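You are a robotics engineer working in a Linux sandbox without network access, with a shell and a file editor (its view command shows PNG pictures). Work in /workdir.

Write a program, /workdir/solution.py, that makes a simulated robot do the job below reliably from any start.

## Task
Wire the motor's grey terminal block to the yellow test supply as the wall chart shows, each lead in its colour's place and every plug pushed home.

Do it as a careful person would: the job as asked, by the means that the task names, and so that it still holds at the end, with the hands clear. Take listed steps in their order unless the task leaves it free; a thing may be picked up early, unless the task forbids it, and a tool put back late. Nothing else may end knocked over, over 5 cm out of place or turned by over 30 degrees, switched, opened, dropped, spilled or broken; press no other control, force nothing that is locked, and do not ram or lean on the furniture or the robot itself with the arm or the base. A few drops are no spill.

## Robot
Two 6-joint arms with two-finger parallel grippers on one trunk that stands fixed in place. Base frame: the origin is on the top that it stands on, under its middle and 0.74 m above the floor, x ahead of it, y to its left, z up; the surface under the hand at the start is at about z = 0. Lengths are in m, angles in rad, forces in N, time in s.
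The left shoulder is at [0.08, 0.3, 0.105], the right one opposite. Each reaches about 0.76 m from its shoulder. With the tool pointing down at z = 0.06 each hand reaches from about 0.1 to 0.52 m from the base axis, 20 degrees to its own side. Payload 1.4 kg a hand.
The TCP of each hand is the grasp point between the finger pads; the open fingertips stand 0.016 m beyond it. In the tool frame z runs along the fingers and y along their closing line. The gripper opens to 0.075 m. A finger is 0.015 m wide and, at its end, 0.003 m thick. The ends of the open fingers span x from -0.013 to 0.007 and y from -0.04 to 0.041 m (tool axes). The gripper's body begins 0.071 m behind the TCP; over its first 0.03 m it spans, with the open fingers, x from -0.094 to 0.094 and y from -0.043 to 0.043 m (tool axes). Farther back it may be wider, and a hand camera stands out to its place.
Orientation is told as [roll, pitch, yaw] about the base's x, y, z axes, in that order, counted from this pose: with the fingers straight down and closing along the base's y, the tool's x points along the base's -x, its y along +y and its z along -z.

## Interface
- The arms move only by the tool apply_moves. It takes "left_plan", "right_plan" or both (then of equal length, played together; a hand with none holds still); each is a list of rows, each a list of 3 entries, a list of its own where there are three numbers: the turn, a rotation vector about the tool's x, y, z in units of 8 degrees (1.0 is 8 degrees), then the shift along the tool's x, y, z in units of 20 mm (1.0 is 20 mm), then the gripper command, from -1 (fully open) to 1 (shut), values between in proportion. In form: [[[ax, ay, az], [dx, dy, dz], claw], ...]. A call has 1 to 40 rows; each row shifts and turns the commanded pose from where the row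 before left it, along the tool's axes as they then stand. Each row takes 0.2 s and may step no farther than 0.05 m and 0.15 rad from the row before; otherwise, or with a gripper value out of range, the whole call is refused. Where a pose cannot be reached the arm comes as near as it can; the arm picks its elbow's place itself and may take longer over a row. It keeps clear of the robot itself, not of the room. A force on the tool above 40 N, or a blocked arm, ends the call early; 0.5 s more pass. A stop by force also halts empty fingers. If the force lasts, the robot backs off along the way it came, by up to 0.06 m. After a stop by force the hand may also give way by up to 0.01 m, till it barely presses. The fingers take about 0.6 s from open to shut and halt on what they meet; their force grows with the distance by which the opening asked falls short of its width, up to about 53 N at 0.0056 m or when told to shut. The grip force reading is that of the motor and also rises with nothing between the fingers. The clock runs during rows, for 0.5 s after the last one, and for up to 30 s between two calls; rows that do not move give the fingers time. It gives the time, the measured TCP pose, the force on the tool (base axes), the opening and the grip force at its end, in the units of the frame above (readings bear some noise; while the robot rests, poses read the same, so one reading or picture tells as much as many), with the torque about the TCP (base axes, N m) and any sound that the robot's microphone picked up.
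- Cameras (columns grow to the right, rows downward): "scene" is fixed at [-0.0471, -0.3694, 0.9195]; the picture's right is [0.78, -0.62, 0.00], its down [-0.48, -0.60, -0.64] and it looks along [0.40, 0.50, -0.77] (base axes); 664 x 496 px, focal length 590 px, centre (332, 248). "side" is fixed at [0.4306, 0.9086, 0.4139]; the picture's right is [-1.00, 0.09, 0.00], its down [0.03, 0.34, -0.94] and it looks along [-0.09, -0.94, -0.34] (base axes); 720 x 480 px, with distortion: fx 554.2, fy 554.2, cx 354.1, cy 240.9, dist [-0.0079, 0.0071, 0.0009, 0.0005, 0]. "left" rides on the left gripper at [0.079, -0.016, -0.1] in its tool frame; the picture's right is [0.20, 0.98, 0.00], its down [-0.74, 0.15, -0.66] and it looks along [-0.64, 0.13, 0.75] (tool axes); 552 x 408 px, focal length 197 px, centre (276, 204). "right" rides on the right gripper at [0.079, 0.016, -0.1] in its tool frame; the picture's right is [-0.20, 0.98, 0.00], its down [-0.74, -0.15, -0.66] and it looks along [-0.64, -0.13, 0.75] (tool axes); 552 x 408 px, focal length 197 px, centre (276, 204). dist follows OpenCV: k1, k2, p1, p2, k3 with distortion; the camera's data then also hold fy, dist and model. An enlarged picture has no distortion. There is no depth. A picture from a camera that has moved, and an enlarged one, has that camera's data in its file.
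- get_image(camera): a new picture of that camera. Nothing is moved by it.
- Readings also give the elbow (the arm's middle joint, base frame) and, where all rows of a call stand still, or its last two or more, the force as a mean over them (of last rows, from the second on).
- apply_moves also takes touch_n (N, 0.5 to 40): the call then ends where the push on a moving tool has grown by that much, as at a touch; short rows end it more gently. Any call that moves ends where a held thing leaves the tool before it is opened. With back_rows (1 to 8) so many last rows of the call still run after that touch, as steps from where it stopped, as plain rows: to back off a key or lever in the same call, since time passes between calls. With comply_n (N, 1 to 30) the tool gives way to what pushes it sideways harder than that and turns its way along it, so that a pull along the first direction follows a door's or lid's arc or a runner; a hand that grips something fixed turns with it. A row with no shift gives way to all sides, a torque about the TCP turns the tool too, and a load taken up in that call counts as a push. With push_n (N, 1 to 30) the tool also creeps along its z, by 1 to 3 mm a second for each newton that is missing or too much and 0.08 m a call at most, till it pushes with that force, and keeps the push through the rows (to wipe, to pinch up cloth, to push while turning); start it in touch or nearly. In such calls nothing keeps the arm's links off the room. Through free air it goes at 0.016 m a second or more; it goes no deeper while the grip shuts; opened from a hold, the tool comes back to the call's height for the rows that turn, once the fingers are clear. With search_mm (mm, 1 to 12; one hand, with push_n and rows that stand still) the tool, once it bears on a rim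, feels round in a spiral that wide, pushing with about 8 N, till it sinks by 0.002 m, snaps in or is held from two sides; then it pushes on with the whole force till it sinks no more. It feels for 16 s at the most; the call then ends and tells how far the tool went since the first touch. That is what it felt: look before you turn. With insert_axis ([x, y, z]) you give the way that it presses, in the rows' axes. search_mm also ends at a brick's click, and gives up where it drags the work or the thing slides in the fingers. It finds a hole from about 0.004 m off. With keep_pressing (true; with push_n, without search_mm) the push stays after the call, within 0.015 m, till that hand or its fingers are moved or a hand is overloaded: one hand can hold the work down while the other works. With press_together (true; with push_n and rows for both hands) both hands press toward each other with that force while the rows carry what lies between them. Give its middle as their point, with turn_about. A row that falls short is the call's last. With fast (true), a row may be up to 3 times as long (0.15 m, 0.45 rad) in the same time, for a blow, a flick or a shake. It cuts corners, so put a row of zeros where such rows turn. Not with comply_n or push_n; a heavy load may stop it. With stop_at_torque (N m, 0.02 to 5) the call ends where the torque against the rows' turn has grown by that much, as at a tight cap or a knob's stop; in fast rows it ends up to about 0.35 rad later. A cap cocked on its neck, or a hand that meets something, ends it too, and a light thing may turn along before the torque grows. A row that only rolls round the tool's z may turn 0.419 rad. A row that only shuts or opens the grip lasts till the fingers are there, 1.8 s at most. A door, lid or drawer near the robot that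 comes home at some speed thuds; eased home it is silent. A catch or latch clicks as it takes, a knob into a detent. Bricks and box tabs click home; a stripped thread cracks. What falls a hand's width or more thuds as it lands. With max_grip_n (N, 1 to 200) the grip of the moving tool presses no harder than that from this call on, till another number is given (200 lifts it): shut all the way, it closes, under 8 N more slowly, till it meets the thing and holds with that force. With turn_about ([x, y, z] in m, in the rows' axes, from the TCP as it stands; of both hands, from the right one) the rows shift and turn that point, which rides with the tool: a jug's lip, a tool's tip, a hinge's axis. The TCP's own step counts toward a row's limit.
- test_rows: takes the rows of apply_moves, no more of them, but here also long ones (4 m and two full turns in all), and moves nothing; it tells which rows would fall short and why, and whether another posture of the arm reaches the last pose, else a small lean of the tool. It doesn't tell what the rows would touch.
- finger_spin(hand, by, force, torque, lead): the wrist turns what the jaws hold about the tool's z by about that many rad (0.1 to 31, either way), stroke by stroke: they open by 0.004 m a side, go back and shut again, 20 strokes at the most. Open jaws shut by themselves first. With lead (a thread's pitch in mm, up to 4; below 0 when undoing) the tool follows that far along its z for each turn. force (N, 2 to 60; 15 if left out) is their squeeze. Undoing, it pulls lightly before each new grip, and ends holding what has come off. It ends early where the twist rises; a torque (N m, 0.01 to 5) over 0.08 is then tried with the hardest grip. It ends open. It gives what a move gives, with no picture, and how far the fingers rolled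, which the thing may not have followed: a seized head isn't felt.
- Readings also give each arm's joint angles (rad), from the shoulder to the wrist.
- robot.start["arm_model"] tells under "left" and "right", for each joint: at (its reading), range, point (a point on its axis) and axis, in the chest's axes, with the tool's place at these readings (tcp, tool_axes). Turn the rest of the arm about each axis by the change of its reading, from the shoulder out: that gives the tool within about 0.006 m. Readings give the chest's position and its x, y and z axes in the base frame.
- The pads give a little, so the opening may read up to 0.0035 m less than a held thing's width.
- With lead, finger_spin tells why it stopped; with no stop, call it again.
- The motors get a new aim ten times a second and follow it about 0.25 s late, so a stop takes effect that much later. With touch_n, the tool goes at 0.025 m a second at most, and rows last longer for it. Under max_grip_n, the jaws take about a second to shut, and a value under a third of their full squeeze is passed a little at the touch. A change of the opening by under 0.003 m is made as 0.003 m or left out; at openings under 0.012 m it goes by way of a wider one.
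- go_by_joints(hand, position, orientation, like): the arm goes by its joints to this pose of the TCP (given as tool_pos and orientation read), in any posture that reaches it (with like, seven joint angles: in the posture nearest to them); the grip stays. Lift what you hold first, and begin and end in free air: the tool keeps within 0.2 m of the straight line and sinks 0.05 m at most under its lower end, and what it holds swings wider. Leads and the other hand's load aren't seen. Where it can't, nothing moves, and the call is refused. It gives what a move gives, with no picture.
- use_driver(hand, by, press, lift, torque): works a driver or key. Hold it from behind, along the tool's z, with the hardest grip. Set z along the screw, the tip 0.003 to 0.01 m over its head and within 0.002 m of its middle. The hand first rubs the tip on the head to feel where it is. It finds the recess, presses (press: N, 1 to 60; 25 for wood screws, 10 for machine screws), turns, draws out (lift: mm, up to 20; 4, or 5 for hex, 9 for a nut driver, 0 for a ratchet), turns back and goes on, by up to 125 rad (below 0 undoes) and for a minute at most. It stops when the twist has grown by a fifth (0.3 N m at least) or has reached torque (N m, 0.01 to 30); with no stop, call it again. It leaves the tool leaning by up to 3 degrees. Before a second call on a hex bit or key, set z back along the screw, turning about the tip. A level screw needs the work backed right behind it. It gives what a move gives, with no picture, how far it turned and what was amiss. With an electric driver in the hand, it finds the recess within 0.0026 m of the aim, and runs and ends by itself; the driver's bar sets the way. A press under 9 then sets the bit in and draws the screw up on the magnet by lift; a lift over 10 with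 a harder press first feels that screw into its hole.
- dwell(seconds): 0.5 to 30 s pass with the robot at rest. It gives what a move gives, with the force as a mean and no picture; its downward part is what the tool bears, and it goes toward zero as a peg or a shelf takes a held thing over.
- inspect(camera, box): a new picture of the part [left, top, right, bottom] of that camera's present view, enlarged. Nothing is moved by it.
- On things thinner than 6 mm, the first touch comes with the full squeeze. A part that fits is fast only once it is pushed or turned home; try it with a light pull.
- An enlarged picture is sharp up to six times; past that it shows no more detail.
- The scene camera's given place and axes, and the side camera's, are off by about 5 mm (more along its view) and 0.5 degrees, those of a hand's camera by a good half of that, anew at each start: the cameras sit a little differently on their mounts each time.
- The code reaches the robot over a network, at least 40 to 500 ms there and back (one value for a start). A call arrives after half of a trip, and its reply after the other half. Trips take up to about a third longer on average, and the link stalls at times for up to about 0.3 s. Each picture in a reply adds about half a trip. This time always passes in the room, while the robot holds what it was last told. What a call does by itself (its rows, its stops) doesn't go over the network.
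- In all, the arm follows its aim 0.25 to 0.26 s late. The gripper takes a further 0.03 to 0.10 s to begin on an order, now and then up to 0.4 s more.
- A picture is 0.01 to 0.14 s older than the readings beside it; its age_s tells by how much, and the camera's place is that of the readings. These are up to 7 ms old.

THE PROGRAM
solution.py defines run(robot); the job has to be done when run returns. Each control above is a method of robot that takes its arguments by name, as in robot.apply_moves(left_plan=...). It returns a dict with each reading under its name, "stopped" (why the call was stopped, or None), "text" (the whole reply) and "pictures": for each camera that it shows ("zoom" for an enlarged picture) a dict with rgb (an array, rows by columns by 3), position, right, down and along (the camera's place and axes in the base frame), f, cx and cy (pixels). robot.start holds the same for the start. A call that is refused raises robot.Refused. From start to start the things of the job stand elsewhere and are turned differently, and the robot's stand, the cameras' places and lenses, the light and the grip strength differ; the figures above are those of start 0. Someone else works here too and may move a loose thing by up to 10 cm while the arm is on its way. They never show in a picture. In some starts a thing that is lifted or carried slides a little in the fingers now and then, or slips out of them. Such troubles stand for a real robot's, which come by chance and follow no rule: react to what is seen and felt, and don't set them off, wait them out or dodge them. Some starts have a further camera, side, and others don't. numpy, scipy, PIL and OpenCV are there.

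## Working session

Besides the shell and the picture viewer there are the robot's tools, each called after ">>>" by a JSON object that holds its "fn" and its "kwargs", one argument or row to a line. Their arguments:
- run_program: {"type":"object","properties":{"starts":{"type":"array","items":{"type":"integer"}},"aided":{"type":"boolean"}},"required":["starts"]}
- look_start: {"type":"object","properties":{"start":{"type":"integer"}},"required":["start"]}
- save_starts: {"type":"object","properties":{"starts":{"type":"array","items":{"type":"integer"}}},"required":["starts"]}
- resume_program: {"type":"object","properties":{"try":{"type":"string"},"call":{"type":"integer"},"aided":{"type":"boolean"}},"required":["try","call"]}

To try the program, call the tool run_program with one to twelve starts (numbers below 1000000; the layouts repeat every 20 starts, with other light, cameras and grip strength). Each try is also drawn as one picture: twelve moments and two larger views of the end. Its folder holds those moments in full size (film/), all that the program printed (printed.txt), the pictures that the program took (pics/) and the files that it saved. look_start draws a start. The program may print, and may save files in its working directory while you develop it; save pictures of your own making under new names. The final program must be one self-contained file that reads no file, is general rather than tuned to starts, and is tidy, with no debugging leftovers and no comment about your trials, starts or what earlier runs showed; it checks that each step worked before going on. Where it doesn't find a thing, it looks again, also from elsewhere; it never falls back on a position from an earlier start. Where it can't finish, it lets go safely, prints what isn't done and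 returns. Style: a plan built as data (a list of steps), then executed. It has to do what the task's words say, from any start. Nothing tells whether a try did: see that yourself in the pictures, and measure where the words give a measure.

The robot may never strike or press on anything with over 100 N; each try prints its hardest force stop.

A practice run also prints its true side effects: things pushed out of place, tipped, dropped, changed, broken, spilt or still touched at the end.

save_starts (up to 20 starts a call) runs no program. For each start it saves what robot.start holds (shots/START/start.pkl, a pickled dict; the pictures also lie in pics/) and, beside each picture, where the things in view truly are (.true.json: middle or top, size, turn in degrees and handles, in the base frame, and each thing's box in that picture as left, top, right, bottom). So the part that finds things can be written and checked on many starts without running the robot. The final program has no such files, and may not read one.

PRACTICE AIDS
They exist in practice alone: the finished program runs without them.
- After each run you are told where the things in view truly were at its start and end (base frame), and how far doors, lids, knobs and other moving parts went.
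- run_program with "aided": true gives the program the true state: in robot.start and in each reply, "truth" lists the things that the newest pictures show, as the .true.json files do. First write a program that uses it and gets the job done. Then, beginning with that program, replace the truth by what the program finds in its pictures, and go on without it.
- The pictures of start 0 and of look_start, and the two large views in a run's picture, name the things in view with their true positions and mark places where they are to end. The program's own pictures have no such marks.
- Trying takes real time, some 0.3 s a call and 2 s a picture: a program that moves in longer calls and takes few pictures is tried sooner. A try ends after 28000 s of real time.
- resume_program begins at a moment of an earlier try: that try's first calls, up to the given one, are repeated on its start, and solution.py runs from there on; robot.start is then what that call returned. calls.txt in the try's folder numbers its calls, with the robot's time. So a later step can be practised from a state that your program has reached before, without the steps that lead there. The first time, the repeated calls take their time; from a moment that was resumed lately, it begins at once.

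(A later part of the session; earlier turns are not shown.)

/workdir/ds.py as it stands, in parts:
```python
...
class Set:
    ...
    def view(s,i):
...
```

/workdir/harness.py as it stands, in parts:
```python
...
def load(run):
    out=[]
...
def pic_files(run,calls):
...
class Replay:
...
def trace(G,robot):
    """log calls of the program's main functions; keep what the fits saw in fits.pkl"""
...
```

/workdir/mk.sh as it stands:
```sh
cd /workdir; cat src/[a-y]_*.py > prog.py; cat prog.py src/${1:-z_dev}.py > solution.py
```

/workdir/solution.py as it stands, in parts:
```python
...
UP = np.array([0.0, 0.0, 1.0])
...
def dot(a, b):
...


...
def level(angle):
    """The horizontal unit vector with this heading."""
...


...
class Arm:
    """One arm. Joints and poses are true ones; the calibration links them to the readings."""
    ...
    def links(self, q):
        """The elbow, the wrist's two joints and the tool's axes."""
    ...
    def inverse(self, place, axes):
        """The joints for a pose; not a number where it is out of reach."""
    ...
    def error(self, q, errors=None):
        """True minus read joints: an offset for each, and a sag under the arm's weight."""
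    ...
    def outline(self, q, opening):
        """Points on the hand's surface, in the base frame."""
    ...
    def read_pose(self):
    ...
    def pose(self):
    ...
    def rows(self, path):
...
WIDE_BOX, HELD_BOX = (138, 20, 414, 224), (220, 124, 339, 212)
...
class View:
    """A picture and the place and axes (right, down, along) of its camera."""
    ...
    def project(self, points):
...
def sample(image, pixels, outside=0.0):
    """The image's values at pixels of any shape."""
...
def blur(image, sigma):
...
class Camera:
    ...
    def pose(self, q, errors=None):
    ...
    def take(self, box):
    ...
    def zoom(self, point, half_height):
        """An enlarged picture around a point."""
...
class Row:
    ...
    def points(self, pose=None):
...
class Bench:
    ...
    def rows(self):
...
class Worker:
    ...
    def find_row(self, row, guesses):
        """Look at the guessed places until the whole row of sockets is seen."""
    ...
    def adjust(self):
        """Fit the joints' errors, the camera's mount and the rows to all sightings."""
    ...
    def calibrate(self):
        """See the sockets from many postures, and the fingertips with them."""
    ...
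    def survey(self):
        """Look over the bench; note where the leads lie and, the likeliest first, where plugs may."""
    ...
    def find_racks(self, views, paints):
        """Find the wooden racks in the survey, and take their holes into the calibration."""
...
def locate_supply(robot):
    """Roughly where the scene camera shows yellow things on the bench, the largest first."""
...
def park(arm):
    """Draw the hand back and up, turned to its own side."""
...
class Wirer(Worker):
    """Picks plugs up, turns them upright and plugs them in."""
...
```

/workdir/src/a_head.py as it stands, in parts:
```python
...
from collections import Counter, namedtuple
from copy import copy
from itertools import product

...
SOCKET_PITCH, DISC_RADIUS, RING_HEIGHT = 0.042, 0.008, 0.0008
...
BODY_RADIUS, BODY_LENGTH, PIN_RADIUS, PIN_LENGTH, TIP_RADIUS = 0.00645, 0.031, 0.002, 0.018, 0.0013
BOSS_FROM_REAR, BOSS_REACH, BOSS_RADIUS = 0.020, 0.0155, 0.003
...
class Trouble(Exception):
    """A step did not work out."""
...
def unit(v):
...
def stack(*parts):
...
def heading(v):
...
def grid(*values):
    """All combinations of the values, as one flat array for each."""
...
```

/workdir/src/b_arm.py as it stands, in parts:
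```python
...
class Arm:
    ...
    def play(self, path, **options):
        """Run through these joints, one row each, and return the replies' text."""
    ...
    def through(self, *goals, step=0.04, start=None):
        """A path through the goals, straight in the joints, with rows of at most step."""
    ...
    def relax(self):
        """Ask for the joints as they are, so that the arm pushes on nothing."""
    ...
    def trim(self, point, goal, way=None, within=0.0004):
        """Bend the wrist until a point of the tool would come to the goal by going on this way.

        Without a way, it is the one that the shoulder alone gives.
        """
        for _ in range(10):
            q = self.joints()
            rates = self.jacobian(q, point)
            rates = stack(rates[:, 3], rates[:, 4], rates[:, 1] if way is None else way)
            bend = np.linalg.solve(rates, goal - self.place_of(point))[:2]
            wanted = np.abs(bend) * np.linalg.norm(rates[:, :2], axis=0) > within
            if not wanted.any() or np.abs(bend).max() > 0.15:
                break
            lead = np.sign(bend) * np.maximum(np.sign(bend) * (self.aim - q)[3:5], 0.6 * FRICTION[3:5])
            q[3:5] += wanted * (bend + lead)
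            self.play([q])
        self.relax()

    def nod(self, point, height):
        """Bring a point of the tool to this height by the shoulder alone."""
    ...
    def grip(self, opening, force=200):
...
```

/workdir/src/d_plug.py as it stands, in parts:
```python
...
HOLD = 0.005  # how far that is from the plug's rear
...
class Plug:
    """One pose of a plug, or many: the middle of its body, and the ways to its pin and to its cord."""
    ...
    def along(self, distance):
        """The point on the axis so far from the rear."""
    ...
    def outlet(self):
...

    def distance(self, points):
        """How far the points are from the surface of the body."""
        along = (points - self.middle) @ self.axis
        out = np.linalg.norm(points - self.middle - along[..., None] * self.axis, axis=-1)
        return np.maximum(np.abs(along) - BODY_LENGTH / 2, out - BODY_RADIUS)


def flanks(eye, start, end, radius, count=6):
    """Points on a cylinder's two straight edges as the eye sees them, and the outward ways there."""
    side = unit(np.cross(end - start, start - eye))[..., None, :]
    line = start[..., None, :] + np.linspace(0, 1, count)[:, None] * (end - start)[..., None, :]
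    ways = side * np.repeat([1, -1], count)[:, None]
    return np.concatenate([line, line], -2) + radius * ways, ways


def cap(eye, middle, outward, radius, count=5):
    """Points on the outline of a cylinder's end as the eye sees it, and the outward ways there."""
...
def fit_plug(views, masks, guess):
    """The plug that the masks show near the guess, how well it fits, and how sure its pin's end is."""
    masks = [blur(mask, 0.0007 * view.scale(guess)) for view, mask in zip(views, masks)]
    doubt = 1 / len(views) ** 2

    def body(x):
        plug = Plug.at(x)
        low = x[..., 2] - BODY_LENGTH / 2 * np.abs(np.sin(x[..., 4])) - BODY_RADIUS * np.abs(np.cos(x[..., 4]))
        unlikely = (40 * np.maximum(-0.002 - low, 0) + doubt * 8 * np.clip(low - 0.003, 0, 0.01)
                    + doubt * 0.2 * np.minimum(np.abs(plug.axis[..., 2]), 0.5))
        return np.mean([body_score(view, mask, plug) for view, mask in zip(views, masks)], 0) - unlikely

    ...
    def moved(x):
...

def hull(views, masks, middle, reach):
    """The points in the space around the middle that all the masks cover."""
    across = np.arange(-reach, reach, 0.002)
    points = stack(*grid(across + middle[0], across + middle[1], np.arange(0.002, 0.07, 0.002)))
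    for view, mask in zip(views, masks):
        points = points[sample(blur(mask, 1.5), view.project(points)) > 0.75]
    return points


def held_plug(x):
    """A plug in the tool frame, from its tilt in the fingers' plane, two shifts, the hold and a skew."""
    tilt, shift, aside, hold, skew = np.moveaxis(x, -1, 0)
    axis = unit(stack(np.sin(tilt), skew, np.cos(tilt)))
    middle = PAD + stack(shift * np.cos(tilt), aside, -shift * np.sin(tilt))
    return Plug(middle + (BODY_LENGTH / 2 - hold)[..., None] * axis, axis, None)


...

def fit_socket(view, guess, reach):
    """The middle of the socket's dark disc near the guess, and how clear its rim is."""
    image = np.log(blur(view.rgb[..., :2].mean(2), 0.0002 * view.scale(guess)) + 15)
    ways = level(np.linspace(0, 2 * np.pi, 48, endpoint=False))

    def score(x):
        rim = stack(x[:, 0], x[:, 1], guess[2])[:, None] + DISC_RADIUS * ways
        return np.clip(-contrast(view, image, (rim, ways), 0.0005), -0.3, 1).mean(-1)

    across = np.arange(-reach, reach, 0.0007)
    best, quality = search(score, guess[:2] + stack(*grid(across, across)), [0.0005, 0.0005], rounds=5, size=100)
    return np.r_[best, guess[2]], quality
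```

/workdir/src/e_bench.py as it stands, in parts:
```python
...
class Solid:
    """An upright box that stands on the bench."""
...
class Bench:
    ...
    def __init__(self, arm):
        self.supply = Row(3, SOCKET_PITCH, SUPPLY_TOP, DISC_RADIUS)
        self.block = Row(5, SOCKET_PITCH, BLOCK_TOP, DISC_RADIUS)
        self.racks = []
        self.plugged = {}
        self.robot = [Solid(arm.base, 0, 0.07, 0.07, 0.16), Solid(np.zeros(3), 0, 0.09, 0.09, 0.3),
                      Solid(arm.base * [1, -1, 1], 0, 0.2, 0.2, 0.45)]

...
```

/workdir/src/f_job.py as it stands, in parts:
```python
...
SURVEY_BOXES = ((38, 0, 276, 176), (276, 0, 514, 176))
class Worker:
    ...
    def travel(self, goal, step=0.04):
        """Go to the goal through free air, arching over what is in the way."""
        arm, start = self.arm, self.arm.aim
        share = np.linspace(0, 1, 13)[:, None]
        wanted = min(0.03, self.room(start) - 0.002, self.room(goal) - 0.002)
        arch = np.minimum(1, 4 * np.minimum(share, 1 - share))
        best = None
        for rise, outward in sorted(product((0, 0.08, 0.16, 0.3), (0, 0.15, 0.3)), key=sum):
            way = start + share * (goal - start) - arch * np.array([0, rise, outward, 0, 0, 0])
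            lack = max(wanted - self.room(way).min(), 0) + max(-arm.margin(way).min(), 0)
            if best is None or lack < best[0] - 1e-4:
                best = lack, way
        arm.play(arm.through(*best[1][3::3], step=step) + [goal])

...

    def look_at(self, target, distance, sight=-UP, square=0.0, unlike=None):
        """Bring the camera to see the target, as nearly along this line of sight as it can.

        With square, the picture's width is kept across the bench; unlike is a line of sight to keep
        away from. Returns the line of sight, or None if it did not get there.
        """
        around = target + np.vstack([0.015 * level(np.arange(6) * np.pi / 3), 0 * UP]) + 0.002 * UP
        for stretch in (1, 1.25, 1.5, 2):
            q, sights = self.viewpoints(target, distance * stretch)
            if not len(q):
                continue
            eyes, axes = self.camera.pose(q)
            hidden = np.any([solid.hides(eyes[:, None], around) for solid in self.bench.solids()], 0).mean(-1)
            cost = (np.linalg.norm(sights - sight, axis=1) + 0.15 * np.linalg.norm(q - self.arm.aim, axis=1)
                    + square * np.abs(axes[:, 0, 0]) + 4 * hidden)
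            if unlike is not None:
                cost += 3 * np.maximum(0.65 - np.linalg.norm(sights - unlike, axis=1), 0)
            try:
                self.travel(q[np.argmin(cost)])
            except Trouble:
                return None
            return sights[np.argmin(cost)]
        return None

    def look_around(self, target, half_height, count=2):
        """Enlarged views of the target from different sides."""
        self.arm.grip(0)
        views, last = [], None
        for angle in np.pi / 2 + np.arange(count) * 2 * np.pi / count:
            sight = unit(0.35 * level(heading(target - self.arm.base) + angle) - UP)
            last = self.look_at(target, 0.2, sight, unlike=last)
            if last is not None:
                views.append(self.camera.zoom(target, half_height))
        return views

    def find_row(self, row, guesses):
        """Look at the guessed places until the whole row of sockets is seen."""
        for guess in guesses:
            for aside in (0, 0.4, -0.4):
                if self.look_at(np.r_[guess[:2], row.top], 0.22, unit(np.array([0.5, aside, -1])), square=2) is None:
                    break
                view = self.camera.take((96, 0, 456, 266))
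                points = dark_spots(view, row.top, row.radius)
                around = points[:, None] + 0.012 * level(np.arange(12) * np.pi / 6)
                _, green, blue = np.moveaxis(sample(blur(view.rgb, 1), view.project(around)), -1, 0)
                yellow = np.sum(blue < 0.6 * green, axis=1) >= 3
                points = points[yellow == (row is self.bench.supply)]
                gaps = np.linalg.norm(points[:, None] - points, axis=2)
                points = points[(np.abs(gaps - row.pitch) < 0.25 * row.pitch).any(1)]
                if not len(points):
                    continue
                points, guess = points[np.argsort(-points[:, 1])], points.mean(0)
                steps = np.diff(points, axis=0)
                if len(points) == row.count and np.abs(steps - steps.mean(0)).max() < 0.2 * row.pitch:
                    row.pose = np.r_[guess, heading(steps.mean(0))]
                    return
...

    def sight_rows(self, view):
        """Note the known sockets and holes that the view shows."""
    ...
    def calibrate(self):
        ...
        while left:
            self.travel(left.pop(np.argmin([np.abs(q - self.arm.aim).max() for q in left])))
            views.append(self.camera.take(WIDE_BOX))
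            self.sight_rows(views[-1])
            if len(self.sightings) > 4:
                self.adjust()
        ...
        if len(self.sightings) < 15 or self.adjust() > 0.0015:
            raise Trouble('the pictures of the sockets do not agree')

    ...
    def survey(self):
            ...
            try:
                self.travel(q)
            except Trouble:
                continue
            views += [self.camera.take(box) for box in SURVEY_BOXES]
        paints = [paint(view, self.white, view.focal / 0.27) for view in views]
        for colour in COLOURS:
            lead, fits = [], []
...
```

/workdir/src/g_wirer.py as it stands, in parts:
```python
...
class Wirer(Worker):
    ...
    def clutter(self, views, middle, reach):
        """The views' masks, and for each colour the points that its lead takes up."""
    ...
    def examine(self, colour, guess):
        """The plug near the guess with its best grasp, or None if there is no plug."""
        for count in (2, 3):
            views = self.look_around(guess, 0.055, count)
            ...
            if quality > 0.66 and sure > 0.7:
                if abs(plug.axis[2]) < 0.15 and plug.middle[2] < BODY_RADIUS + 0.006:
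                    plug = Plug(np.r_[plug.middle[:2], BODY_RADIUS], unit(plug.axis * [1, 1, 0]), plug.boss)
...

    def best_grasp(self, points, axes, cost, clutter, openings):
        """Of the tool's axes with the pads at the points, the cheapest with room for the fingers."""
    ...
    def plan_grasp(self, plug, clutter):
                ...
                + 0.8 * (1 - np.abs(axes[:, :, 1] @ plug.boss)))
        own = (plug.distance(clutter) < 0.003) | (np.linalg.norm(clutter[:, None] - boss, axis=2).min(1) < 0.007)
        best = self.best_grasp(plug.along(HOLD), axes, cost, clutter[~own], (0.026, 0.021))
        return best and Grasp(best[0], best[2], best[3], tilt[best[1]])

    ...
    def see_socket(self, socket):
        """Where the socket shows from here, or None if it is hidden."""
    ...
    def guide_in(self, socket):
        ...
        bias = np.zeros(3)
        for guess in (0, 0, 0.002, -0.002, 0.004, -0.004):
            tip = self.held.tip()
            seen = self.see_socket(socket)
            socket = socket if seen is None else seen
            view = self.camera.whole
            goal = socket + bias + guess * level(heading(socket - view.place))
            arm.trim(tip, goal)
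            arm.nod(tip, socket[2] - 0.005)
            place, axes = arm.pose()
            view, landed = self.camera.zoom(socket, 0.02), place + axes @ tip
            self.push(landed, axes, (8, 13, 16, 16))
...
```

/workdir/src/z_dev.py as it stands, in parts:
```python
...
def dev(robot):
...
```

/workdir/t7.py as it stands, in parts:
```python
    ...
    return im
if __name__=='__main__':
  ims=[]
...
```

>>> {"fn": "run_program", "kwargs": {
  "starts": [25,21]
}}

```text
start 25: the program ran to its end; ended at 278 s after 163 calls; force stops 0; side effects: none; picture: runs/017_start25/film.png
truly, at the start (base frame, m): black lead middle [0.177, 0.062, 0.02]; black plug middle [0.173, 0.186, 0.007], turned -134.0 degrees; black plug middle [0.231, -0.027, 0.008], turned -17.0 degrees; green lead middle [0.259, 0.239, 0.006]; green plug middle [0.147, 0.323, 0.007], turned 6.0 degrees; green plug middle [0.421, 0.272, 0.007], turned 173.0 degrees; brown lead middle [0.209, -0.001, 0.017]; brown plug middle [0.104, 0.152, 0.007], turned -87.0 degrees; brown plug middle [0.187, -0.105, 0.007], turned -21.0 degrees; blue lead middle [0.219, 0.26, 0.003]; blue plug middle [0.123, 0.434, 0.006], turned -128.0 degrees; blue plug middle [0.357, 0.107, 0.007], turned -161.0 degrees; valve diaphragm middle [0.35, -0.175, 0.007], turned 90.0 degrees; inlet filter middle [0.415, -0.15, 0.014], turned -90.0 degrees; valve leaflet middle [0.594, -0.335, 0.133], turned -90.0 degrees; valve diaphragm middle [0.29, -0.175, 0.007], turned 90.0 degrees
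truly, at the end (base frame, m): black lead middle [0.177, 0.062, 0.02]; black plug middle [0.173, 0.186, 0.007], turned -134.0 degrees; black plug middle [0.231, -0.027, 0.008], turned -17.0 degrees; green lead middle [0.259, 0.239, 0.006]; green plug middle [0.147, 0.323, 0.007], turned 6.0 degrees; green plug middle [0.421, 0.272, 0.007], turned 173.0 degrees; brown lead middle [0.209, -0.001, 0.017]; brown plug middle [0.104, 0.152, 0.007], turned -87.0 degrees; brown plug middle [0.187, -0.105, 0.007], turned -21.0 degrees; blue lead middle [0.219, 0.26, 0.003]; blue plug middle [0.123, 0.434, 0.006], turned -128.0 degrees; blue plug middle [0.357, 0.107, 0.007], turned -161.0 degrees; valve diaphragm middle [0.23, -0.175, 0.007], turned 90.0 degrees; valve diaphragm middle [0.29, -0.175, 0.007], turned 90.0 degrees; valve diaphragm middle [0.35, -0.175, 0.007], turned 90.0 degrees; valve plunger middle [0.253, -0.11, 0.019], turned 90.0 degrees

start 21: the program ran to its end; ended at 259 s after 153 calls; force stops 0; side effects: none; picture: runs/017_start21/film.png
truly, at the start (base frame, m): black lead middle [0.232, 0.179, 0.006]; black plug middle [0.174, 0.316, 0.007], turned -43.0 degrees; black plug middle [0.173, 0.21, 0.007], turned -87.0 degrees; green lead middle [0.261, 0.178, 0.008]; green plug middle [0.233, 0.381, 0.007], turned -46.0 degrees; green plug middle [0.237, -0.008, 0.006], turned -13.0 degrees; brown lead middle [0.123, -0.04, 0.005]; brown plug middle [0.056, 0.163, 0.006], turned -88.0 degrees; brown plug middle [0.195, -0.179, 0.008], turned -81.0 degrees; blue lead middle [0.273, -0.057, 0.008]; blue plug middle [0.152, -0.03, 0.006], turned 135.0 degrees; blue plug middle [0.401, -0.195, 0.007], turned 179.0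 degrees; inlet filter middle [0.415, -0.25, 0.014], turned -90.0 degrees; valve diaphragm middle [0.35, -0.275, 0.007], turned 90.0 degrees; valve plunger middle [0.337, -0.21, 0.019], turned 90.0 degrees; valve diaphragm middle [0.29, -0.275, 0.007], turned 90.0 degrees
truly, at the end (base frame, m): black lead middle [0.232, 0.179, 0.006]; black plug middle [0.174, 0.316, 0.007], turned -43.0 degrees; black plug middle [0.173, 0.21, 0.007], turned -87.0 degrees; green lead middle [0.261, 0.178, 0.008]; green plug middle [0.233, 0.381, 0.007], turned -46.0 degrees; green plug middle [0.237, -0.008, 0.006], turned -13.0 degrees; brown lead middle [0.123, -0.04, 0.005]; brown plug middle [0.056, 0.163, 0.006], turned -88.0 degrees; brown plug middle [0.195, -0.179, 0.008], turned -81.0 degrees; blue lead middle [0.273, -0.057, 0.008]; blue plug middle [0.152, -0.03, 0.006], turned 135.0 degrees; blue plug middle [0.401, -0.195, 0.007], turned 179.0 degrees; valve plunger middle [0.337, -0.21, 0.019], turned 90.0 degrees; valve diaphragm middle [0.23, -0.275, 0.007], turned 90.0 degrees; valve diaphragm middle [0.29, -0.275, 0.007], turned 90.0 degrees; valve diaphragm middle [0.35, -0.275, 0.007], turned 90.0 degrees
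```

```bash
cd /workdir; cut -c1-220 runs/017_start25/dev.txt | tail -32; tail -12 runs/017_start21/dev.txt | cut -c1-220
```

```text
[128 t213 p60] > examine (black [ 0.2138 -0.0294  0.0065])
[133 t223 p62]  fit_plug ((V60 V61) (. .) [ 0.2138 -0.0294  0.0065]) -> (Plug([215. -30.   7.] ax[0.29 0.96 0.01] boss[ 0.9 -0.3  0.2]) 0.8336 2.2051814) 
[133 t223 p62]  plan_grasp (Plug([215. -30.   6.] ax[0.29 0.96 0.  ] boss[ 0.9 -0.3  0.2]) .) -> None 
[133 t223 p62] examine  -> Find(Plug([215. -30.   6.] ax[0.29 0.96 0.  ] boss[ 0.9 -0.3  0.2]) None) 
[133 t223 p62] NO GRASP black
[133 t223 p62] > examine (black [0.1586 0.2007 0.0087])
[138 t232 p64]  fit_plug ((V62 V63) (. .) [0.1586 0.2007 0.0087]) -> (Plug([159. 201.   9.] ax[ 0.74 -0.68  0.01] boss[-0.7 -0.7  0. ]) 0.8287 2.3303633) 
[138 t232 p64]  plan_grasp (Plug([159. 201.   6.] ax[ 0.74 -0.68  0.  ] boss[-0.7 -0.7  0. ]) .) -> None 
[138 t232 p64] examine  -> Find(Plug([159. 201.   6.] ax[ 0.74 -0.68  0.  ] boss[-0.7 -0.7  0. ]) None) 
[138 t232 p64] > examine (black [ 0.2138 -0.0294  0.0065])
[143 t242 p66]  fit_plug ((V64 V65) (. .) [ 0.2138 -0.0294  0.0065]) -> (Plug([215. -30.   7.] ax[0.3  0.96 0.01] boss[ 0.9 -0.3  0.3]) 0.8307 2.0589328) 
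[143 t242 p66]  plan_grasp (Plug([215. -30.   6.] ax[0.3  0.96 0.  ] boss[ 0.9 -0.3  0.3]) .) -> None 
[143 t242 p66] examine  -> Find(Plug([215. -30.   6.] ax[0.3  0.96 0.  ] boss[ 0.9 -0.3  0.3]) None) 
[143 t242 p66] NO GRASP black
[143 t242 p66] > examine (green [0.1311 0.3185 0.0058])
[148 t252 p68]  fit_plug ((V66 V67) (. .) [0.1311 0.3185 0.0058]) -> (Plug([131. 320.  10.] ax[-0.12  0.99 -0.01] boss[1.  0.1 0.2]) 0.9079 1.6491082) 
[148 t252 p68]  plan_grasp (Plug([131. 320.   6.] ax[-0.12  0.99 -0.  ] boss[1.  0.1 0.2]) .) -> None 
[148 t252 p68] examine  -> Find(Plug([131. 320.   6.] ax[-0.12  0.99 -0.  ] boss[1.  0.1 0.2]) None) 
[148 t252 p68] > examine (green [0.4057 0.2878 0.0165])
[153 t260 p70]  fit_plug ((V68 V69) (. .) [0.4057 0.2878 0.0165]) -> (Plug([417. 289.   5.] ax[-0.11 -0.99 -0.  ] boss[-1.   0.1  0. ]) 0.9048 1.7831347) 
[153 t260 p70]  plan_grasp (Plug([417. 289.   6.] ax[-0.11 -0.99 -0.  ] boss[-1.   0.1  0. ]) .) -> None 
[153 t260 p70] examine  -> Find(Plug([417. 289.   6.] ax[-0.11 -0.99 -0.  ] boss[-1.   0.1  0. ]) None) 
[153 t260 p70] NO GRASP green
[153 t260 p70] > examine (green [0.1311 0.3185 0.0058])
[158 t268 p72]  fit_plug ((V70 V71) (. .) [0.1311 0.3185 0.0058]) -> (Plug([131. 320.   9.] ax[-0.12  0.99 -0.  ] boss[1.  0.1 0.2]) 0.9115 1.6952871) 
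[158 t268 p72]  plan_grasp (Plug([131. 320.   6.] ax[-0.12  0.99 -0.  ] boss[1.  0.1 0.2]) .) -> None 
[158 t268 p72] examine  -> Find(Plug([131. 320.   6.] ax[-0.12  0.99 -0.  ] boss[1.  0.1 0.2]) None) 
[158 t268 p72] > examine (green [0.4057 0.2878 0.0165])
[163 t277 p74]  fit_plug ((V72 V73) (. .) [0.4057 0.2878 0.0165]) -> (Plug([417. 289.   6.] ax[-0.11 -0.99 -0.  ] boss[-1.   0.1  0. ]) 0.9056 1.7946056) 
[163 t277 p74]  plan_grasp (Plug([417. 289.   6.] ax[-0.11 -0.99 -0.  ] boss[-1.   0.1  0. ]) .) -> None 
[163 t277 p74] examine  -> Find(Plug([417. 289.   6.] ax[-0.11 -0.99 -0.  ] boss[-1.   0.1  0. ]) None) 
[163 t277 p74] NO GRASP green
[143 t238 p66]  plan_grasp (Plug([234. -17.   6.] ax[0.23 0.97 0.  ] boss[ 0.8 -0.2 -0.5]) .) -> None 
[143 t238 p66] examine  -> Find(Plug([234. -17.   6.] ax[0.23 0.97 0.  ] boss[ 0.8 -0.2 -0.5]) None) 
[143 t238 p66] NO GRASP green
[143 t238 p66] > examine (green [0.2261 0.3786 0.006 ])
[148 t248 p68]  fit_plug ((V66 V67) (. .) [0.2261 0.3786 0.006 ]) -> (Plug([224. 379.  10.] ax[ 0.72  0.7  -0.01] boss[ 0.7 -0.7  0.2]) 0.9199 1.710405) 
[148 t248 p68]  plan_grasp (Plug([224. 379.   6.] ax[ 0.72  0.7  -0.  ] boss[ 0.7 -0.7  0.2]) .) -> None 
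[148 t248 p68] examine  -> Find(Plug([224. 379.   6.] ax[ 0.72  0.7  -0.  ] boss[ 0.7 -0.7  0.2]) None) 
[148 t248 p68] > examine (green [ 0.234  -0.0168  0.0063])
[153 t259 p70]  fit_plug ((V68 V69) (. .) [ 0.234  -0.0168  0.0063]) -> (Plug([234. -17.   8.] ax[0.24 0.97 0.01] boss[ 0.8 -0.2 -0.5]) 0.8397 1.367281) 
[153 t259 p70]  plan_grasp (Plug([234. -17.   6.] ax[0.24 0.97 0.  ] boss[ 0.8 -0.2 -0.5]) .) -> None 
[153 t259 p70] examine  -> Find(Plug([234. -17.   6.] ax[0.24 0.97 0.  ] boss[ 0.8 -0.2 -0.5]) None) 
[153 t259 p70] NO GRASP green
```

```bash
cd /workdir; cat > ed.py <<'E'
def sub(f,a,b):
    f='/workdir/src/'+f; s=open(f).read(); assert s.count(a)==1,(f,a,s.count(a)); open(f,'w').write(s.replace(a,b))
def between(f,a,b,new):
    f='/workdir/src/'+f; s=open(f).read(); i=s.index(a); j=s.index(b,i) if b else len(s); open(f,'w').write(s[:i]+new+s[j:])
E
python3 - <<'E'
from ed import *
between('d_plug.py','    def distance(self, points)','\n\ndef flanks','''    def covers(self, view, points):
        """Which of the points the view shows on the plug or at its edge."""
        body = self.along(np.linspace(0.003, BODY_LENGTH - 0.003, 9)[:, None])
        spots = np.vstack([body, self.outlet() - np.outer((0, 0.004, 0.008), self.boss)])
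        radii = np.r_[[BODY_RADIUS + 0.003] * 9, [BOSS_RADIUS + 0.0025] * 3]
        gaps = np.cross(unit(points - view.place)[:, None], spots - view.place)
        return (np.linalg.norm(gaps, axis=2) < radii).any(1)
''')
sub('g_wirer.py','''        own = (plug.distance(clutter) < 0.003) | (np.linalg.norm(clutter[:, None] - boss, axis=2).min(1) < 0.007)
        best = self.best_grasp(plug.along(HOLD), axes, cost, clutter[~own], (0.026, 0.021))''','''        best = self.best_grasp(plug.along(HOLD), axes, cost, clutter, (0.026, 0.021))''')
sub('g_wirer.py','''                if abs(plug.axis[2]) < 0.15 and''','''                for own in {colour, 'black'}:
                    clutter[own] = clutter[own][~np.any([plug.covers(view, clutter[own]) for view in views], 0)]
                if abs(plug.axis[2]) < 0.15 and''')
E
cat > rp.py <<'E'
"""replay a run offline with the current code until the calls diverge"""
import sys, harness, solution as S, traceback
r=harness.Replay(sys.argv[1]); first=int(sys.argv[2]) if len(sys.argv)>2 else 0
say=r.say; r.say=lambda *a: say(*a) if r.n>=first else None
harness.trace(vars(S),r)
try: S.dev(r)
except Exception: print(traceback.format_exc()[-600:])
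E
bash mk.sh; python3 rp.py runs/017_start25 | cut -c1-200;  python3 rp.py runs/017_start21 | cut -c1-200
```

```text
[2 t2 p0] > find_row (<solution.Row object at 0x7f5cfa58f620> ([0.3974 0.3569 0.0385]))
[4 t4 p1] > find_row (<solution.Row object at 0x7f5cfa622ad0> ([0.4272 0.1294 0.055 ]))
[6 t7 p2] > calibrate ()
[30 t47 p14] > survey ()
[58 t85 p32] {'brown': [[83, 160], [169, -110]], 'blue': [[344, 122], [104, 451]], 'black': [[159, 201], [214, -29]], 'green': [[131, 318], [406, 288]]}
[58 t85 p32] > find_racks ((V14 V15 V16 V17 V18) (. . . . .))
[76 t116 p40] [array([0.2585, 0.0194, 0.0242, 0.0194]), array([0.2538, 0.4456, 0.0253, 3.1509])] 51 [-0.      0.0083  0.0014  0.044   0.0546  0.0173  0.0076  0.0022  0.0659  0.0105] [ 0.0027 -0.0017  
[76 t116 p40] > examine (brown [0.0826 0.1601 0.0085])
[81 t125 p42]  fit_plug ((V40 V41) (. .) [0.0826 0.1601 0.0085]) -> (Plug([ 83. 159.  11.] ax[0.97 0.07 0.22] boss[ 0.1 -1.  -0.2]) 0.8888 1.9636023) 
[81 t125 p42]  plan_grasp (Plug([ 83. 159.  11.] ax[0.97 0.07 0.22] boss[ 0.1 -1.  -0.2]) .) -> Grasp(c0.38 o0.026 t98) 
[81 t125 p42] examine  -> Find(Plug([ 83. 159.  11.] ax[0.97 0.07 0.22] boss[ 0.1 -1.  -0.2]) Grasp(c0.38 o0.026 t98)) 
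[81 t125 p42] > examine (brown [ 0.1693 -0.1102  0.0062])
[86 t137 p44]  fit_plug ((V42 V43) (. .) [ 0.1693 -0.1102  0.0062]) -> (Plug([ 170. -107.    9.] ax[0.36 0.93 0.  ] boss[ 0.9 -0.4  0.2]) 0.9139 2.1290548) 
[86 t137 p44]  plan_grasp (Plug([ 170. -107.    6.] ax[0.36 0.93 0.  ] boss[ 0.9 -0.4  0.2]) .) -> Grasp(c0.76 o0.026 t105) 
[86 t137 p44] examine  -> Find(Plug([ 170. -107.    6.] ax[0.36 0.93 0.  ] boss[ 0.9 -0.4  0.2]) Grasp(c0.76 o0.026 t105)) 
[86 t137 p44] > pick (brown Find(Plug([ 83. 159.  11.] ax[0.97 0.07 0.22] boss[ 0.1 -1.  -0.2]) Grasp(c0.38 o0.026 t98)))
[89 t141 p44]  TROUBLE in pick the arm stopped: out of reach
[89 t141 p44] TROUBLE the arm stopped: out of reach
[89 t141 p44] > let_go ()
~~~~~~^^^^^^^
  File "/workdir/solution.py", line 321, in grip
    self.play([self.aim] * 2, max_grip_n=force)
    ~~~~~~~~~^^^^^^^^^^^^^^^^^^^^^^^^^^^^^^^^^^
  File "/workdir/solution.py", line 236, in play
    self.reply = self.robot.apply_moves(**{f'{self.hand}_plan': self.rows(part)}, **options)
                 ~~~~~~~~~~~~~~~~~~~~~~^^^^^^^^^^^^^^^^^^^^^^^^^^^^^^^^^^^^^^^^^^^^^^^^^^^^^
  File "/workdir/harness.py", line 42, in call
    s.n+=1; nm,k,r=s.calls[s.n]; assert nm==name,(s.n,nm,name)
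                                        ^^^^^^^^
AssertionError: (91, 'inspect', 'apply_moves')

[2 t2 p0] > find_row (<solution.Row object at 0x7f8b6892f620> ([0.4222 0.293  0.0385]))
[4 t4 p1] > find_row (<solution.Row object at 0x7f8b689c2ad0> ([0.4081 0.0342 0.055 ]))
[6 t7 p2] > calibrate ()
[30 t47 p14] > survey ()
[55 t77 p30] {'brown': [[50, 167], [199, -171]], 'blue': [[165, -27], [409, -186]], 'black': [[167, 214], [166, 314], [45, 339]], 'green': [[226, 379], [234, -17]]}
[55 t77 p30] > find_racks ((V14 V15 V16 V17 V18) (. . . . .))
[73 t111 p38] [array([ 0.2711, -0.088 ,  0.0241,  0.0086]), array([0.269 , 0.3382, 0.0243, 0.0053])] 73 [-0.     -0.     -0.0019 -0.0108  0.0056  0.0102  0.0225  0.0014  0.0817  0.009 ] [-0.0022 -0.00
[73 t111 p38] > examine (brown [0.0505 0.1672 0.0088])
[78 t121 p40]  fit_plug ((V38 V39) (. .) [0.0505 0.1672 0.0088]) -> (Plug([ 50. 167.   9.] ax[1.   0.05 0.  ] boss[ 0. -1.  0.]) 0.9286 2.794365) 
[78 t121 p40]  plan_grasp (Plug([ 50. 167.   6.] ax[1.   0.05 0.  ] boss[ 0. -1.  0.]) .) -> Grasp(c0.34 o0.026 t90) 
[78 t121 p40] examine  -> Find(Plug([ 50. 167.   6.] ax[1.   0.05 0.  ] boss[ 0. -1.  0.]) Grasp(c0.34 o0.026 t90)) 
[78 t121 p40] > examine (brown [ 0.1992 -0.1712  0.0158])
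[83 t132 p42]  fit_plug ((V40 V41) (. .) [ 0.1992 -0.1712  0.0158]) -> (Plug([ 190. -176.   10.] ax[ 0.99  0.15 -0.05] boss[ 0.2 -0.9  0.3]) 0.8978 2.39248) 
[83 t132 p42]  plan_grasp (Plug([ 190. -176.    6.] ax[ 0.99  0.15 -0.  ] boss[ 0.2 -0.9  0.3]) .) -> None 
[83 t132 p42] examine  -> Find(Plug([ 190. -176.    6.] ax[ 0.99  0.15 -0.  ] boss[ 0.2 -0.9  0.3]) None) 
[83 t132 p42] > pick (brown Find(Plug([ 50. 167.   6.] ax[1.   0.05 0.  ] boss[ 0. -1.  0.]) Grasp(c0.34 o0.026 t90)))
self.arm.forward(p)[0] - place) > stop] + [near])
    ~~~~~~~~~~~~~^^^^^^^^^^^^^^^^^^^^^^^^^^^^^^^^^^^^^^^^^^^^^^^^^^^^^^^^^^^^^^^^^^^^^^^^^^^^^^^^^^^^^^^^^^^
  File "/workdir/solution.py", line 236, in play
    self.reply = self.robot.apply_moves(**{f'{self.hand}_plan': self.rows(part)}, **options)
                 ~~~~~~~~~~~~~~~~~~~~~~^^^^^^^^^^^^^^^^^^^^^^^^^^^^^^^^^^^^^^^^^^^^^^^^^^^^^
  File "/workdir/harness.py", line 42, in call
    s.n+=1; nm,k,r=s.calls[s.n]; assert nm==name,(s.n,nm,name)
                                        ^^^^^^^^
AssertionError: (86, 'inspect', 'apply_moves')
```

```bash
cd /workdir; grep -h '!' runs/017*/dev.txt | cut -c1-330 | head; cat > t11.py <<'E'
import sys, harness, solution as S, numpy as np, pickle
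from solution import *
class Stop(Exception): pass
def get(run):
    r=harness.Replay(run); park(Arm(r,'right')); w=Wirer(r,'left'); b=w.bench
    w.find_row(b.supply,locate_supply(r)); w.find_row(b.block,[b.supply.pose[:3]+0.245*level(b.supply.pose[3])]); w.calibrate(); w.find_racks(*w.survey()); return w
if __name__=='__main__':
  for run in sys.argv[1:]:
    w=get(run); print(w.adjust())
    last=None
    for row,k,rd,sl in w.sightings:
        pl,ax=w.camera.pose(rd+w.arm.error(rd)); l=(row.points()[k]-pl)@ax; e=(l[:2]-sl*l[2])*1e3
        if last is None or (rd!=last).any():
            el,kn,wr,A=w.arm.links(rd); out=level(rd[0]); palm=wr+0.07*A[:,2]
            print('\n',np.degrees(rd).round(0),'lev %.3f %.3f'%(dot(palm-kn,out),dot(wr-palm,np.cross(UP,out))),end=' ')
        last=rd; print('%d:%s'%(w.bench.rows().index(row),e.round(1)),end='')
E
python3 t11.py runs/017_start25 runs/017_start21 | cut -c1-200
```

```text
[88 t140 p44]   ! apply_moves ["left hand out of reach, approached as far as the arm can: row 4 (row 4: the arm would meet the robot's body; short by 0.024 m and 0.035 rad)"]
0.00031977362543367764

 [-52.  40.  60.  77.  23. -47.] lev 0.009 -0.027 1:[-0.4  1.5]1:[-0.1  1.3]
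 [-14.  14.  76.  83. -20. -98.] lev 0.018 0.024 1:[-0.3  0.1]1:[-0.1  0.3]1:[-0.3  0.4]
 [ 21.  -2.  93.  71. -26. -99.] lev 0.042 0.030 1:[-0.1 -0.2]1:[-0.  -0.1]
 [-20.  -9. 121.  36. -24. -93.] lev 0.073 0.029 1:[ 0.3 -0.3]1:[ 0.3 -0.2]1:[ 0.3 -0.2]1:[-0.  -0.1]
 [ 17.  -6. 122.  40. -44.  50.] lev 0.050 0.048 1:[-0.5  0.2]1:[-0.4 -0. ]1:[-0.4 -0.3]1:[-0.4 -1. ]
 [-13. -29. 144.  14. -18.  76.] lev 0.110 0.022 1:[-0.4  0.5]1:[-0.3  0.8]1:[-0.2  0.9]1:[-0.3  0.7]
 [-42. -10. 111.  48.  21.  98.] lev 0.071 -0.025 1:[ 0.3 -0.4]1:[ 0.4 -0.1]1:[0.5 0.2]1:[0.6 0.4]1:[0.7 0.3]
 [-82.  30.  76.  79.  14. -63.] lev -0.012 -0.017 2:[0.6 1.6]2:[0.2 1.1]2:[0.5 0.3]
 [-53.  28.  69.  82. -22. -70.] lev 0.004 0.027 2:[ 0.7 -0.5]2:[0.1 0.2]2:[0.2 0.2]
 [-81.  31.  75.  80.  14. -63.] lev -0.015 -0.017 2:[ 0.3 -0.9]2:[-0.1 -2. ]2:[ 0.3 -3.1]
 [-66.  -1. 110.  49.   1. -58.] lev 0.054 -0.002 2:[-1.2 -0.1]2:[-1.2  0. ]2:[-0.9  0.1]2:[-0.5  0.1]
 [  1.  11. 103.  74.  13. -55.] lev -0.020 -0.016 3:[-0.   1.1]3:[-0.   0.9]3:[0.1 1. ]3:[0.4 1.3]
 [ 39.   4.  99.  76. -23. -71.] lev 0.004 0.027 3:[-0.2 -0.2]3:[-0.2 -0.4]3:[-0.  -0.5]
 [  2.  11. 102.  75.  13. -55.] lev -0.020 -0.015 3:[ 0.6 -0.7]3:[ 0.3 -0.8]3:[ 0.2 -0.7]3:[ 0.2 -0.5]
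 [  8. -31. 132.  49.  11. -44.] lev 0.071 -0.013 3:[-0.1 -0.1]3:[-0.3 -0.3]3:[-0.5 -0.4]0.0003500424775394014

 [-22.   6. 103.  50.  28.  -4.] lev 0.050 -0.033 0:[-0.4  0.1]0:[-0.6  0. ]0:[-0.8 -0. ]
 [-19.  32.  61.  76. -25.  43.] lev 0.028 0.030 1:[-0.1 -0.1]1:[-0.1 -0.5]1:[ 0.1 -0.8]1:[ 0.2 -1.2]1:[ 0.2 -1.7]
 [ 21.  25.  81.  81. -18.  63.] lev -0.016 0.022 0:[-0.6  1.1]0:[-0.2  1.1]
 [-11.   7. 109.  40. -36.  61.] lev 0.053 0.041 1:[-0.3  1.6]1:[-0.4  1.4]1:[-0.3  1.4]1:[-0.2  1.4]1:[-0.3  1.1]
 [ 20. -36. 133.  44. -16.  68.] lev 0.089 0.019 0:[ 0.  -0.2]0:[-0.1  0.1]0:[-0.   0.1]
 [ 46. -16. 134.  43. -51.  38.] lev 0.040 0.054 0:[-0.3 -0.4]0:[-0.4 -0.3]0:[-0.4 -0.8]
 [ -5. -32. 142.  30.  20.  89.] lev 0.090 -0.024 0:[0.4 1. ]0:[0.1 1.8]
 [-51. -12. 122.  32.  25.  97.] lev 0.083 -0.030 1:[ 0.3 -0.6]1:[ 0.4 -0.6]1:[ 0.6 -0.3]1:[ 0.9 -0.1]1:[ 0.9 -0.1]
 [-68.  16.  91.  54.  31. -64.] lev 0.044 -0.036 1:[ 0.1 -1.2]1:[ 0.1 -1. ]1:[ 0.1 -0.9]
 [-50.  -6. 128.  20.  11. -78.] lev 0.089 -0.013 1:[-0.2  1.2]1:[-0.1  1.7]1:[0.1 2.2]1:[0.3 2.8]
 [ -2.   5.  96.  68. -20. -91.] lev 0.025 0.024 0:[0.  0.3]0:[-0.1  0.5]1:[0.  0.2]1:[-0.1  0.7]1:[-0.1  1. ]1:[ 0.2 -0.2]
 [-40.  32.  62.  75. -20. -92.] lev 0.025 0.024 1:[ 1.  -0.5]1:[ 0.6 -0.3]1:[ 0.2 -0.3]
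 [-54.  23.  79.  68.  -2.  81.] lev 0.024 0.002 2:[0.5 0.1]2:[0.1 0.3]2:[-0.3  0.6]2:[-0.9  0.9]
 [-36.  22.  93.  47. -31.  41.] lev 0.040 0.036 2:[ 0.1 -1.2]2:[ 0.2 -0.9]2:[ 0.2 -0.6]
 [-53.  24.  78.  68.  -2.  81.] lev 0.026 0.002 2:[-0.1  0. ]2:[-0.5  0.2]2:[-0.9  0.4]2:[-1.4  0.7]
 [-36.  22.  93.  47. -31.  41.] lev 0.040 0.036 2:[ 0.2 -1.1]2:[ 0.3 -0.8]2:[ 0.4 -0.3]
 [ 18.   7. 100.  82.   1.  37.] lev -0.022 -0.001 3:[-0.7  0.3]3:[-0.7  0.2]3:[-0.8  0.1]3:[-0.9 -0. ]
 [ 24.   8.  98.  80. -19. -37.] lev -0.015 0.023 3:[-0.3 -0.3]3:[-0.1 -0.3]3:[ 0.  -0.4]
 [ 18.   8. 100.  82.   1.  36.] lev -0.024 -0.001 3:[0.5 1.2]3:[0.3 0.9]3:[-0.   0.8]3:[-0.3  0.6]
 [ 50.  -6. 118.  67. -28.   2.] lev 0.002 0.032 3:[-0.  -0.8]3:[ 0.3 -0.7]3:[ 0.6 -0.7]3:[ 0.9 -0.6]
```

```bash
cd /workdir; python3 - <<'E'
import harness,numpy as np
from solution import *
c=harness.load('runs/017_start25'); r=type('R',(),{})(); r.start=c[0][2]; a=Arm(r,'left')
for k in (87,88,89):
    if 'left_tool_pos' in c[k][2]:
        a.reply=c[k][2]; q=a.inverse(*a.read_pose()); print(k,c[k][0],np.degrees(q).round(),[x.round(3) for x in a.links(q)[:3]],a.read_pose()[0]); o=a.outline(q,0); print(o[np.argmin(np.hypot(o[:,0],o[:,1]))])
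print(c[88][2]['text'][:300])
E
grep -c . runs/017_start25/calls.txt; sed -n 86,90p runs/017_start25/calls.txt | cut -c1-200
```

```text
87 apply_moves [-84.  22.  83.  61.  -2. -81.] [array([0.072, 0.181, 0.349]), array([ 0.097, -0.07 ,  0.343]), array([ 0.099, -0.088,  0.271])] [ 0.1402 -0.1166  0.1063]
[ 0.0366 -0.0821  0.1626]
88 apply_moves [-96.   8.  93.  63.   1. -71.] [array([0.054, 0.243, 0.366]), array([ 0.026, -0.007,  0.378]), array([ 0.024, -0.027,  0.307])] [ 0.065  -0.0632  0.1441]
[ 0.0147 -0.013   0.1949]
89 go_by_joints [-96.   8.  93.  63.   1. -71.] [array([0.054, 0.243, 0.366]), array([ 0.027, -0.007,  0.378]), array([ 0.024, -0.027,  0.307])] [ 0.0651 -0.0634  0.1438]
[ 0.015  -0.0131  0.1947]
t: 139.9
left_tool_pos: [0.065, -0.0632, 0.1441]
left_orientation: [0.267, -0.071, -2.927]
left_ft_force: [-0.4, -2.6, 0.0]
left_moment: [-0.03, 0.0, -0.03]
left_grip_width: 0.0
left_gripper_force: 46.5
left_joint angles: [1.681, 0.14, 0.0, 1.623, 1.101, 1.59, -1.241]
left_elbow: [0.0541, 0.243, 0.3
163
86 136.9 s inspect
87 138.3 s apply_moves
88 139.9 s apply_moves
89 140.9 s go_by_joints
90 144.5 s apply_moves
```

```bash
cd /workdir; python3 - <<'E'
from ed import *
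sub('e_bench.py',"Solid(np.zeros(3), 0, 0.09, 0.09, 0.3),","Solid(np.array([-0.2, 0]), 0, 0.49, 0.09, 0.5),")
sub('f_job.py',"""        arm.play(arm.through(*best[1][3::3], step=step) + [goal])""","""        if best[0] > 0.02:
            raise Trouble('there is no free way')
        arm.play(arm.through(*best[1][3::3], step=step) + [goal])""")
sub('f_job.py',"""            try:
                self.travel(q[np.argmin(cost)])
            except Trouble:
                return None
            return sights[np.argmin(cost)]
""","""            for best in np.argsort(cost)[:9:4]:
                with suppress(Trouble):
                    self.travel(q[best])
                    return sights[best]
""")
sub('f_job.py',"""            self.travel(left.pop(np.argmin([np.abs(q - self.arm.aim).max() for q in left])))
            views.append(self.camera.take(WIDE_BOX))
            self.sight_rows(views[-1])
""","""            with suppress(Trouble):
                self.travel(left.pop(np.argmin([np.abs(q - self.arm.aim).max() for q in left])))
                views.append(self.camera.take(WIDE_BOX))
                self.sight_rows(views[-1])
""")
sub('f_job.py',"""            try:
                self.travel(q)
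            except Trouble:
                continue
            views += [self.camera.take(box) for box in SURVEY_BOXES]
""","""            with suppress(Trouble):
                self.travel(q)
                views += [self.camera.take(box) for box in SURVEY_BOXES]
""")
between('f_job.py',"    def look_at(","        around =",'''    def look_at(self, target, distance, sight=-UP, square=0.0, unlike=()):
        """Bring the camera to see the target, as nearly along this line of sight as it can.

        With square, the picture's width is kept across the bench; unlike are lines of sight to keep
        away from. Returns the line of sight, or None if it did not get there.
        """
''')
sub('f_job.py',"""            if unlike is not None:
                cost += 3 * np.maximum(0.65 - np.linalg.norm(sights - unlike, axis=1), 0)""","""            for other in unlike:
                cost += 3 * np.maximum(0.6 - np.linalg.norm(sights - other, axis=1), 0)""")
between('f_job.py',"    def look_around(","    def find_row",'''    def look_around(self, target, half_height, count=3):
        """Enlarged views of the target from different sides."""
        self.arm.grip(0)
        views, sights = [], []
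        for angle in heading(target - self.arm.base) + np.arange(count) * 2 * np.pi / count:
            sight = self.look_at(target, 0.2, unit(0.4 * level(angle) - UP), unlike=sights)
            if sight is not None:
                sights.append(sight)
                views.append(self.camera.zoom(target, half_height))
        return views

''')
sub('a_head.py',"from copy import copy\n","from contextlib import suppress\nfrom copy import copy\n")
sub('g_wirer.py',"for count in (2, 3):","for count in (3, 4):")
sub('d_plug.py',"doubt = 1 / len(views) ** 2","doubt = 1 if len(views) == 1 else 0.25")
between('d_plug.py',"def hull(","def held_plug",'''def hull(views, masks, middle, reach):
    """The points in the space around the middle that the masks cover wherever they are in view."""
    across = np.arange(-reach, reach, 0.002)
    points = stack(*grid(across + middle[0], across + middle[1], np.arange(0.002, 0.07, 0.002)))
    values = np.array([sample(blur(mask, 1.5), view.project(points), np.nan) for view, mask in zip(views, masks)])
    return points[((values > 0.7).sum(0) >= 2) & ~(values < 0.4).any(0)]


''')
between('g_wirer.py',"        for guess in (0, 0, 0.002","            place, axes = arm.pose()",'''        for guess in (0, 0, 0.002, -0.002, 0.004, -0.004):
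            tip = self.held.tip()
            for _ in range(4):
                seen = self.see_socket(socket)
                socket = socket if seen is None else seen
                goal = socket + bias + guess * level(heading(socket - self.camera.whole.place))
                if not arm.trim(tip, goal):
                    break
            arm.nod(tip, socket[2] - 0.005)
''')
sub('b_arm.py','''        Without a way, it is the one that the shoulder alone gives.
        """
        for _ in range(10):''','''        Without a way, it is the one that the shoulder alone gives. Tells whether it had to.
        """
        for count in range(10):''')
sub('b_arm.py','''            self.play([q])
        self.relax()
''','''            self.play([q])
        self.relax()
        return count > 0
''')
E
cat > fits.py <<'E'
"""draw logged fits: python3 fits.py run kinds [from to]"""
import sys,pickle,harness,cv2,numpy as np
from solution import *
def tile(ims,cols,out='v/a.png',scale=1):
    ims=[cv2.resize(i,None,fx=scale,fy=scale,interpolation=cv2.INTER_AREA) for i in ims]
    h=max(i.shape[0] for i in ims); w=max(i.shape[1] for i in ims); W=np.zeros((h*((len(ims)+cols-1)//cols),w*cols,3),np.uint8)
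    for k,i in enumerate(ims): W[k//cols*h:k//cols*h+i.shape[0],k%cols*w:k%cols*w+i.shape[1]]=i
    cv2.imwrite(out,W[...,::-1])
def dots(im,v,P,c=(255,0,255)):
    for u in v.project(np.atleast_2d(P)): cv2.circle(im,tuple(int(np.clip(x,-999,2000)*8) for x in u),9,c,-1,cv2.LINE_AA,3)
def draw(v,p):
    im=v.rgb.copy()
    for e in (flanks(v.place,p.along(0),p.along(BODY_LENGTH),BODY_RADIUS,9),cap(v.place,p.along(0),-p.axis,BODY_RADIUS,7),cap(v.place,p.along(BODY_LENGTH),p.axis,BODY_RADIUS,7),flanks(v.place,p.along(.039),p.along(.046),PIN_RADIUS,3),cap(v.place,p.tip(),p.axis,TIP_RADIUS,3)): dots(im,v,e[0])
    if p.boss is not None: dots(im,v,p.outlet())
    return im
class Run:
    def __init__(s,run):
        s.calls=harness.load(run); s.files=harness.pic_files(run,s.calls); s.pics=[c[2]['pictures']['zoom'] for c in s.calls if c[0]=='inspect']; s.fits=[]
        with open(run+'/fits.pkl','rb') as f:
            while 1:
                try: s.fits.append(pickle.load(f))
                except EOFError: break
    def view(s,no,place=None,axes=None):
        v=View(dict(s.pics[no],rgb=cv2.imread(s.files[no])[...,::-1].copy())); v.no=no
        return v if place is None else v.moved(place,axes)
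def label(im,t):
    im=np.ascontiguousarray(im); cv2.putText(im,t,(3,20),0,0.7,(0,0,0),4); cv2.putText(im,t,(3,20),0,0.7,(255,255,255),1); return im
if __name__=='__main__':
    ims=[]; lo,hi=(int(sys.argv[3]),int(sys.argv[4])) if len(sys.argv)>3 else (0,9999)
    for run in sys.argv[1].split(','):
      R=Run(run)
      if sys.argv[2]=='pics': ims+=[label(R.view(k).rgb,str(k)) for k in range(lo,min(hi+1,len(R.pics)))]
      for name,vs,r,q in R.fits:
        if name in sys.argv[2].split(',') and lo<=vs[-1][0]<=hi:
            v=R.view(*vs[-1])
            if name=='fit_socket': im=v.rgb.copy(); dots(im,v,r+DISC_RADIUS*level(np.arange(16)*np.pi/8))
            else: im=draw(v,Plug(*r))
            ims.append(label(im[:,110:-110],'%d %.2f'%(v.no,q)))
    n=len(ims); w=ims[0].shape[1]; sc=min(1,(1800*1100/(n*w*408))**.5); tile(ims,int(1800/(w*sc)),scale=sc)
E
bash mk.sh
```

```text
(no output)
```

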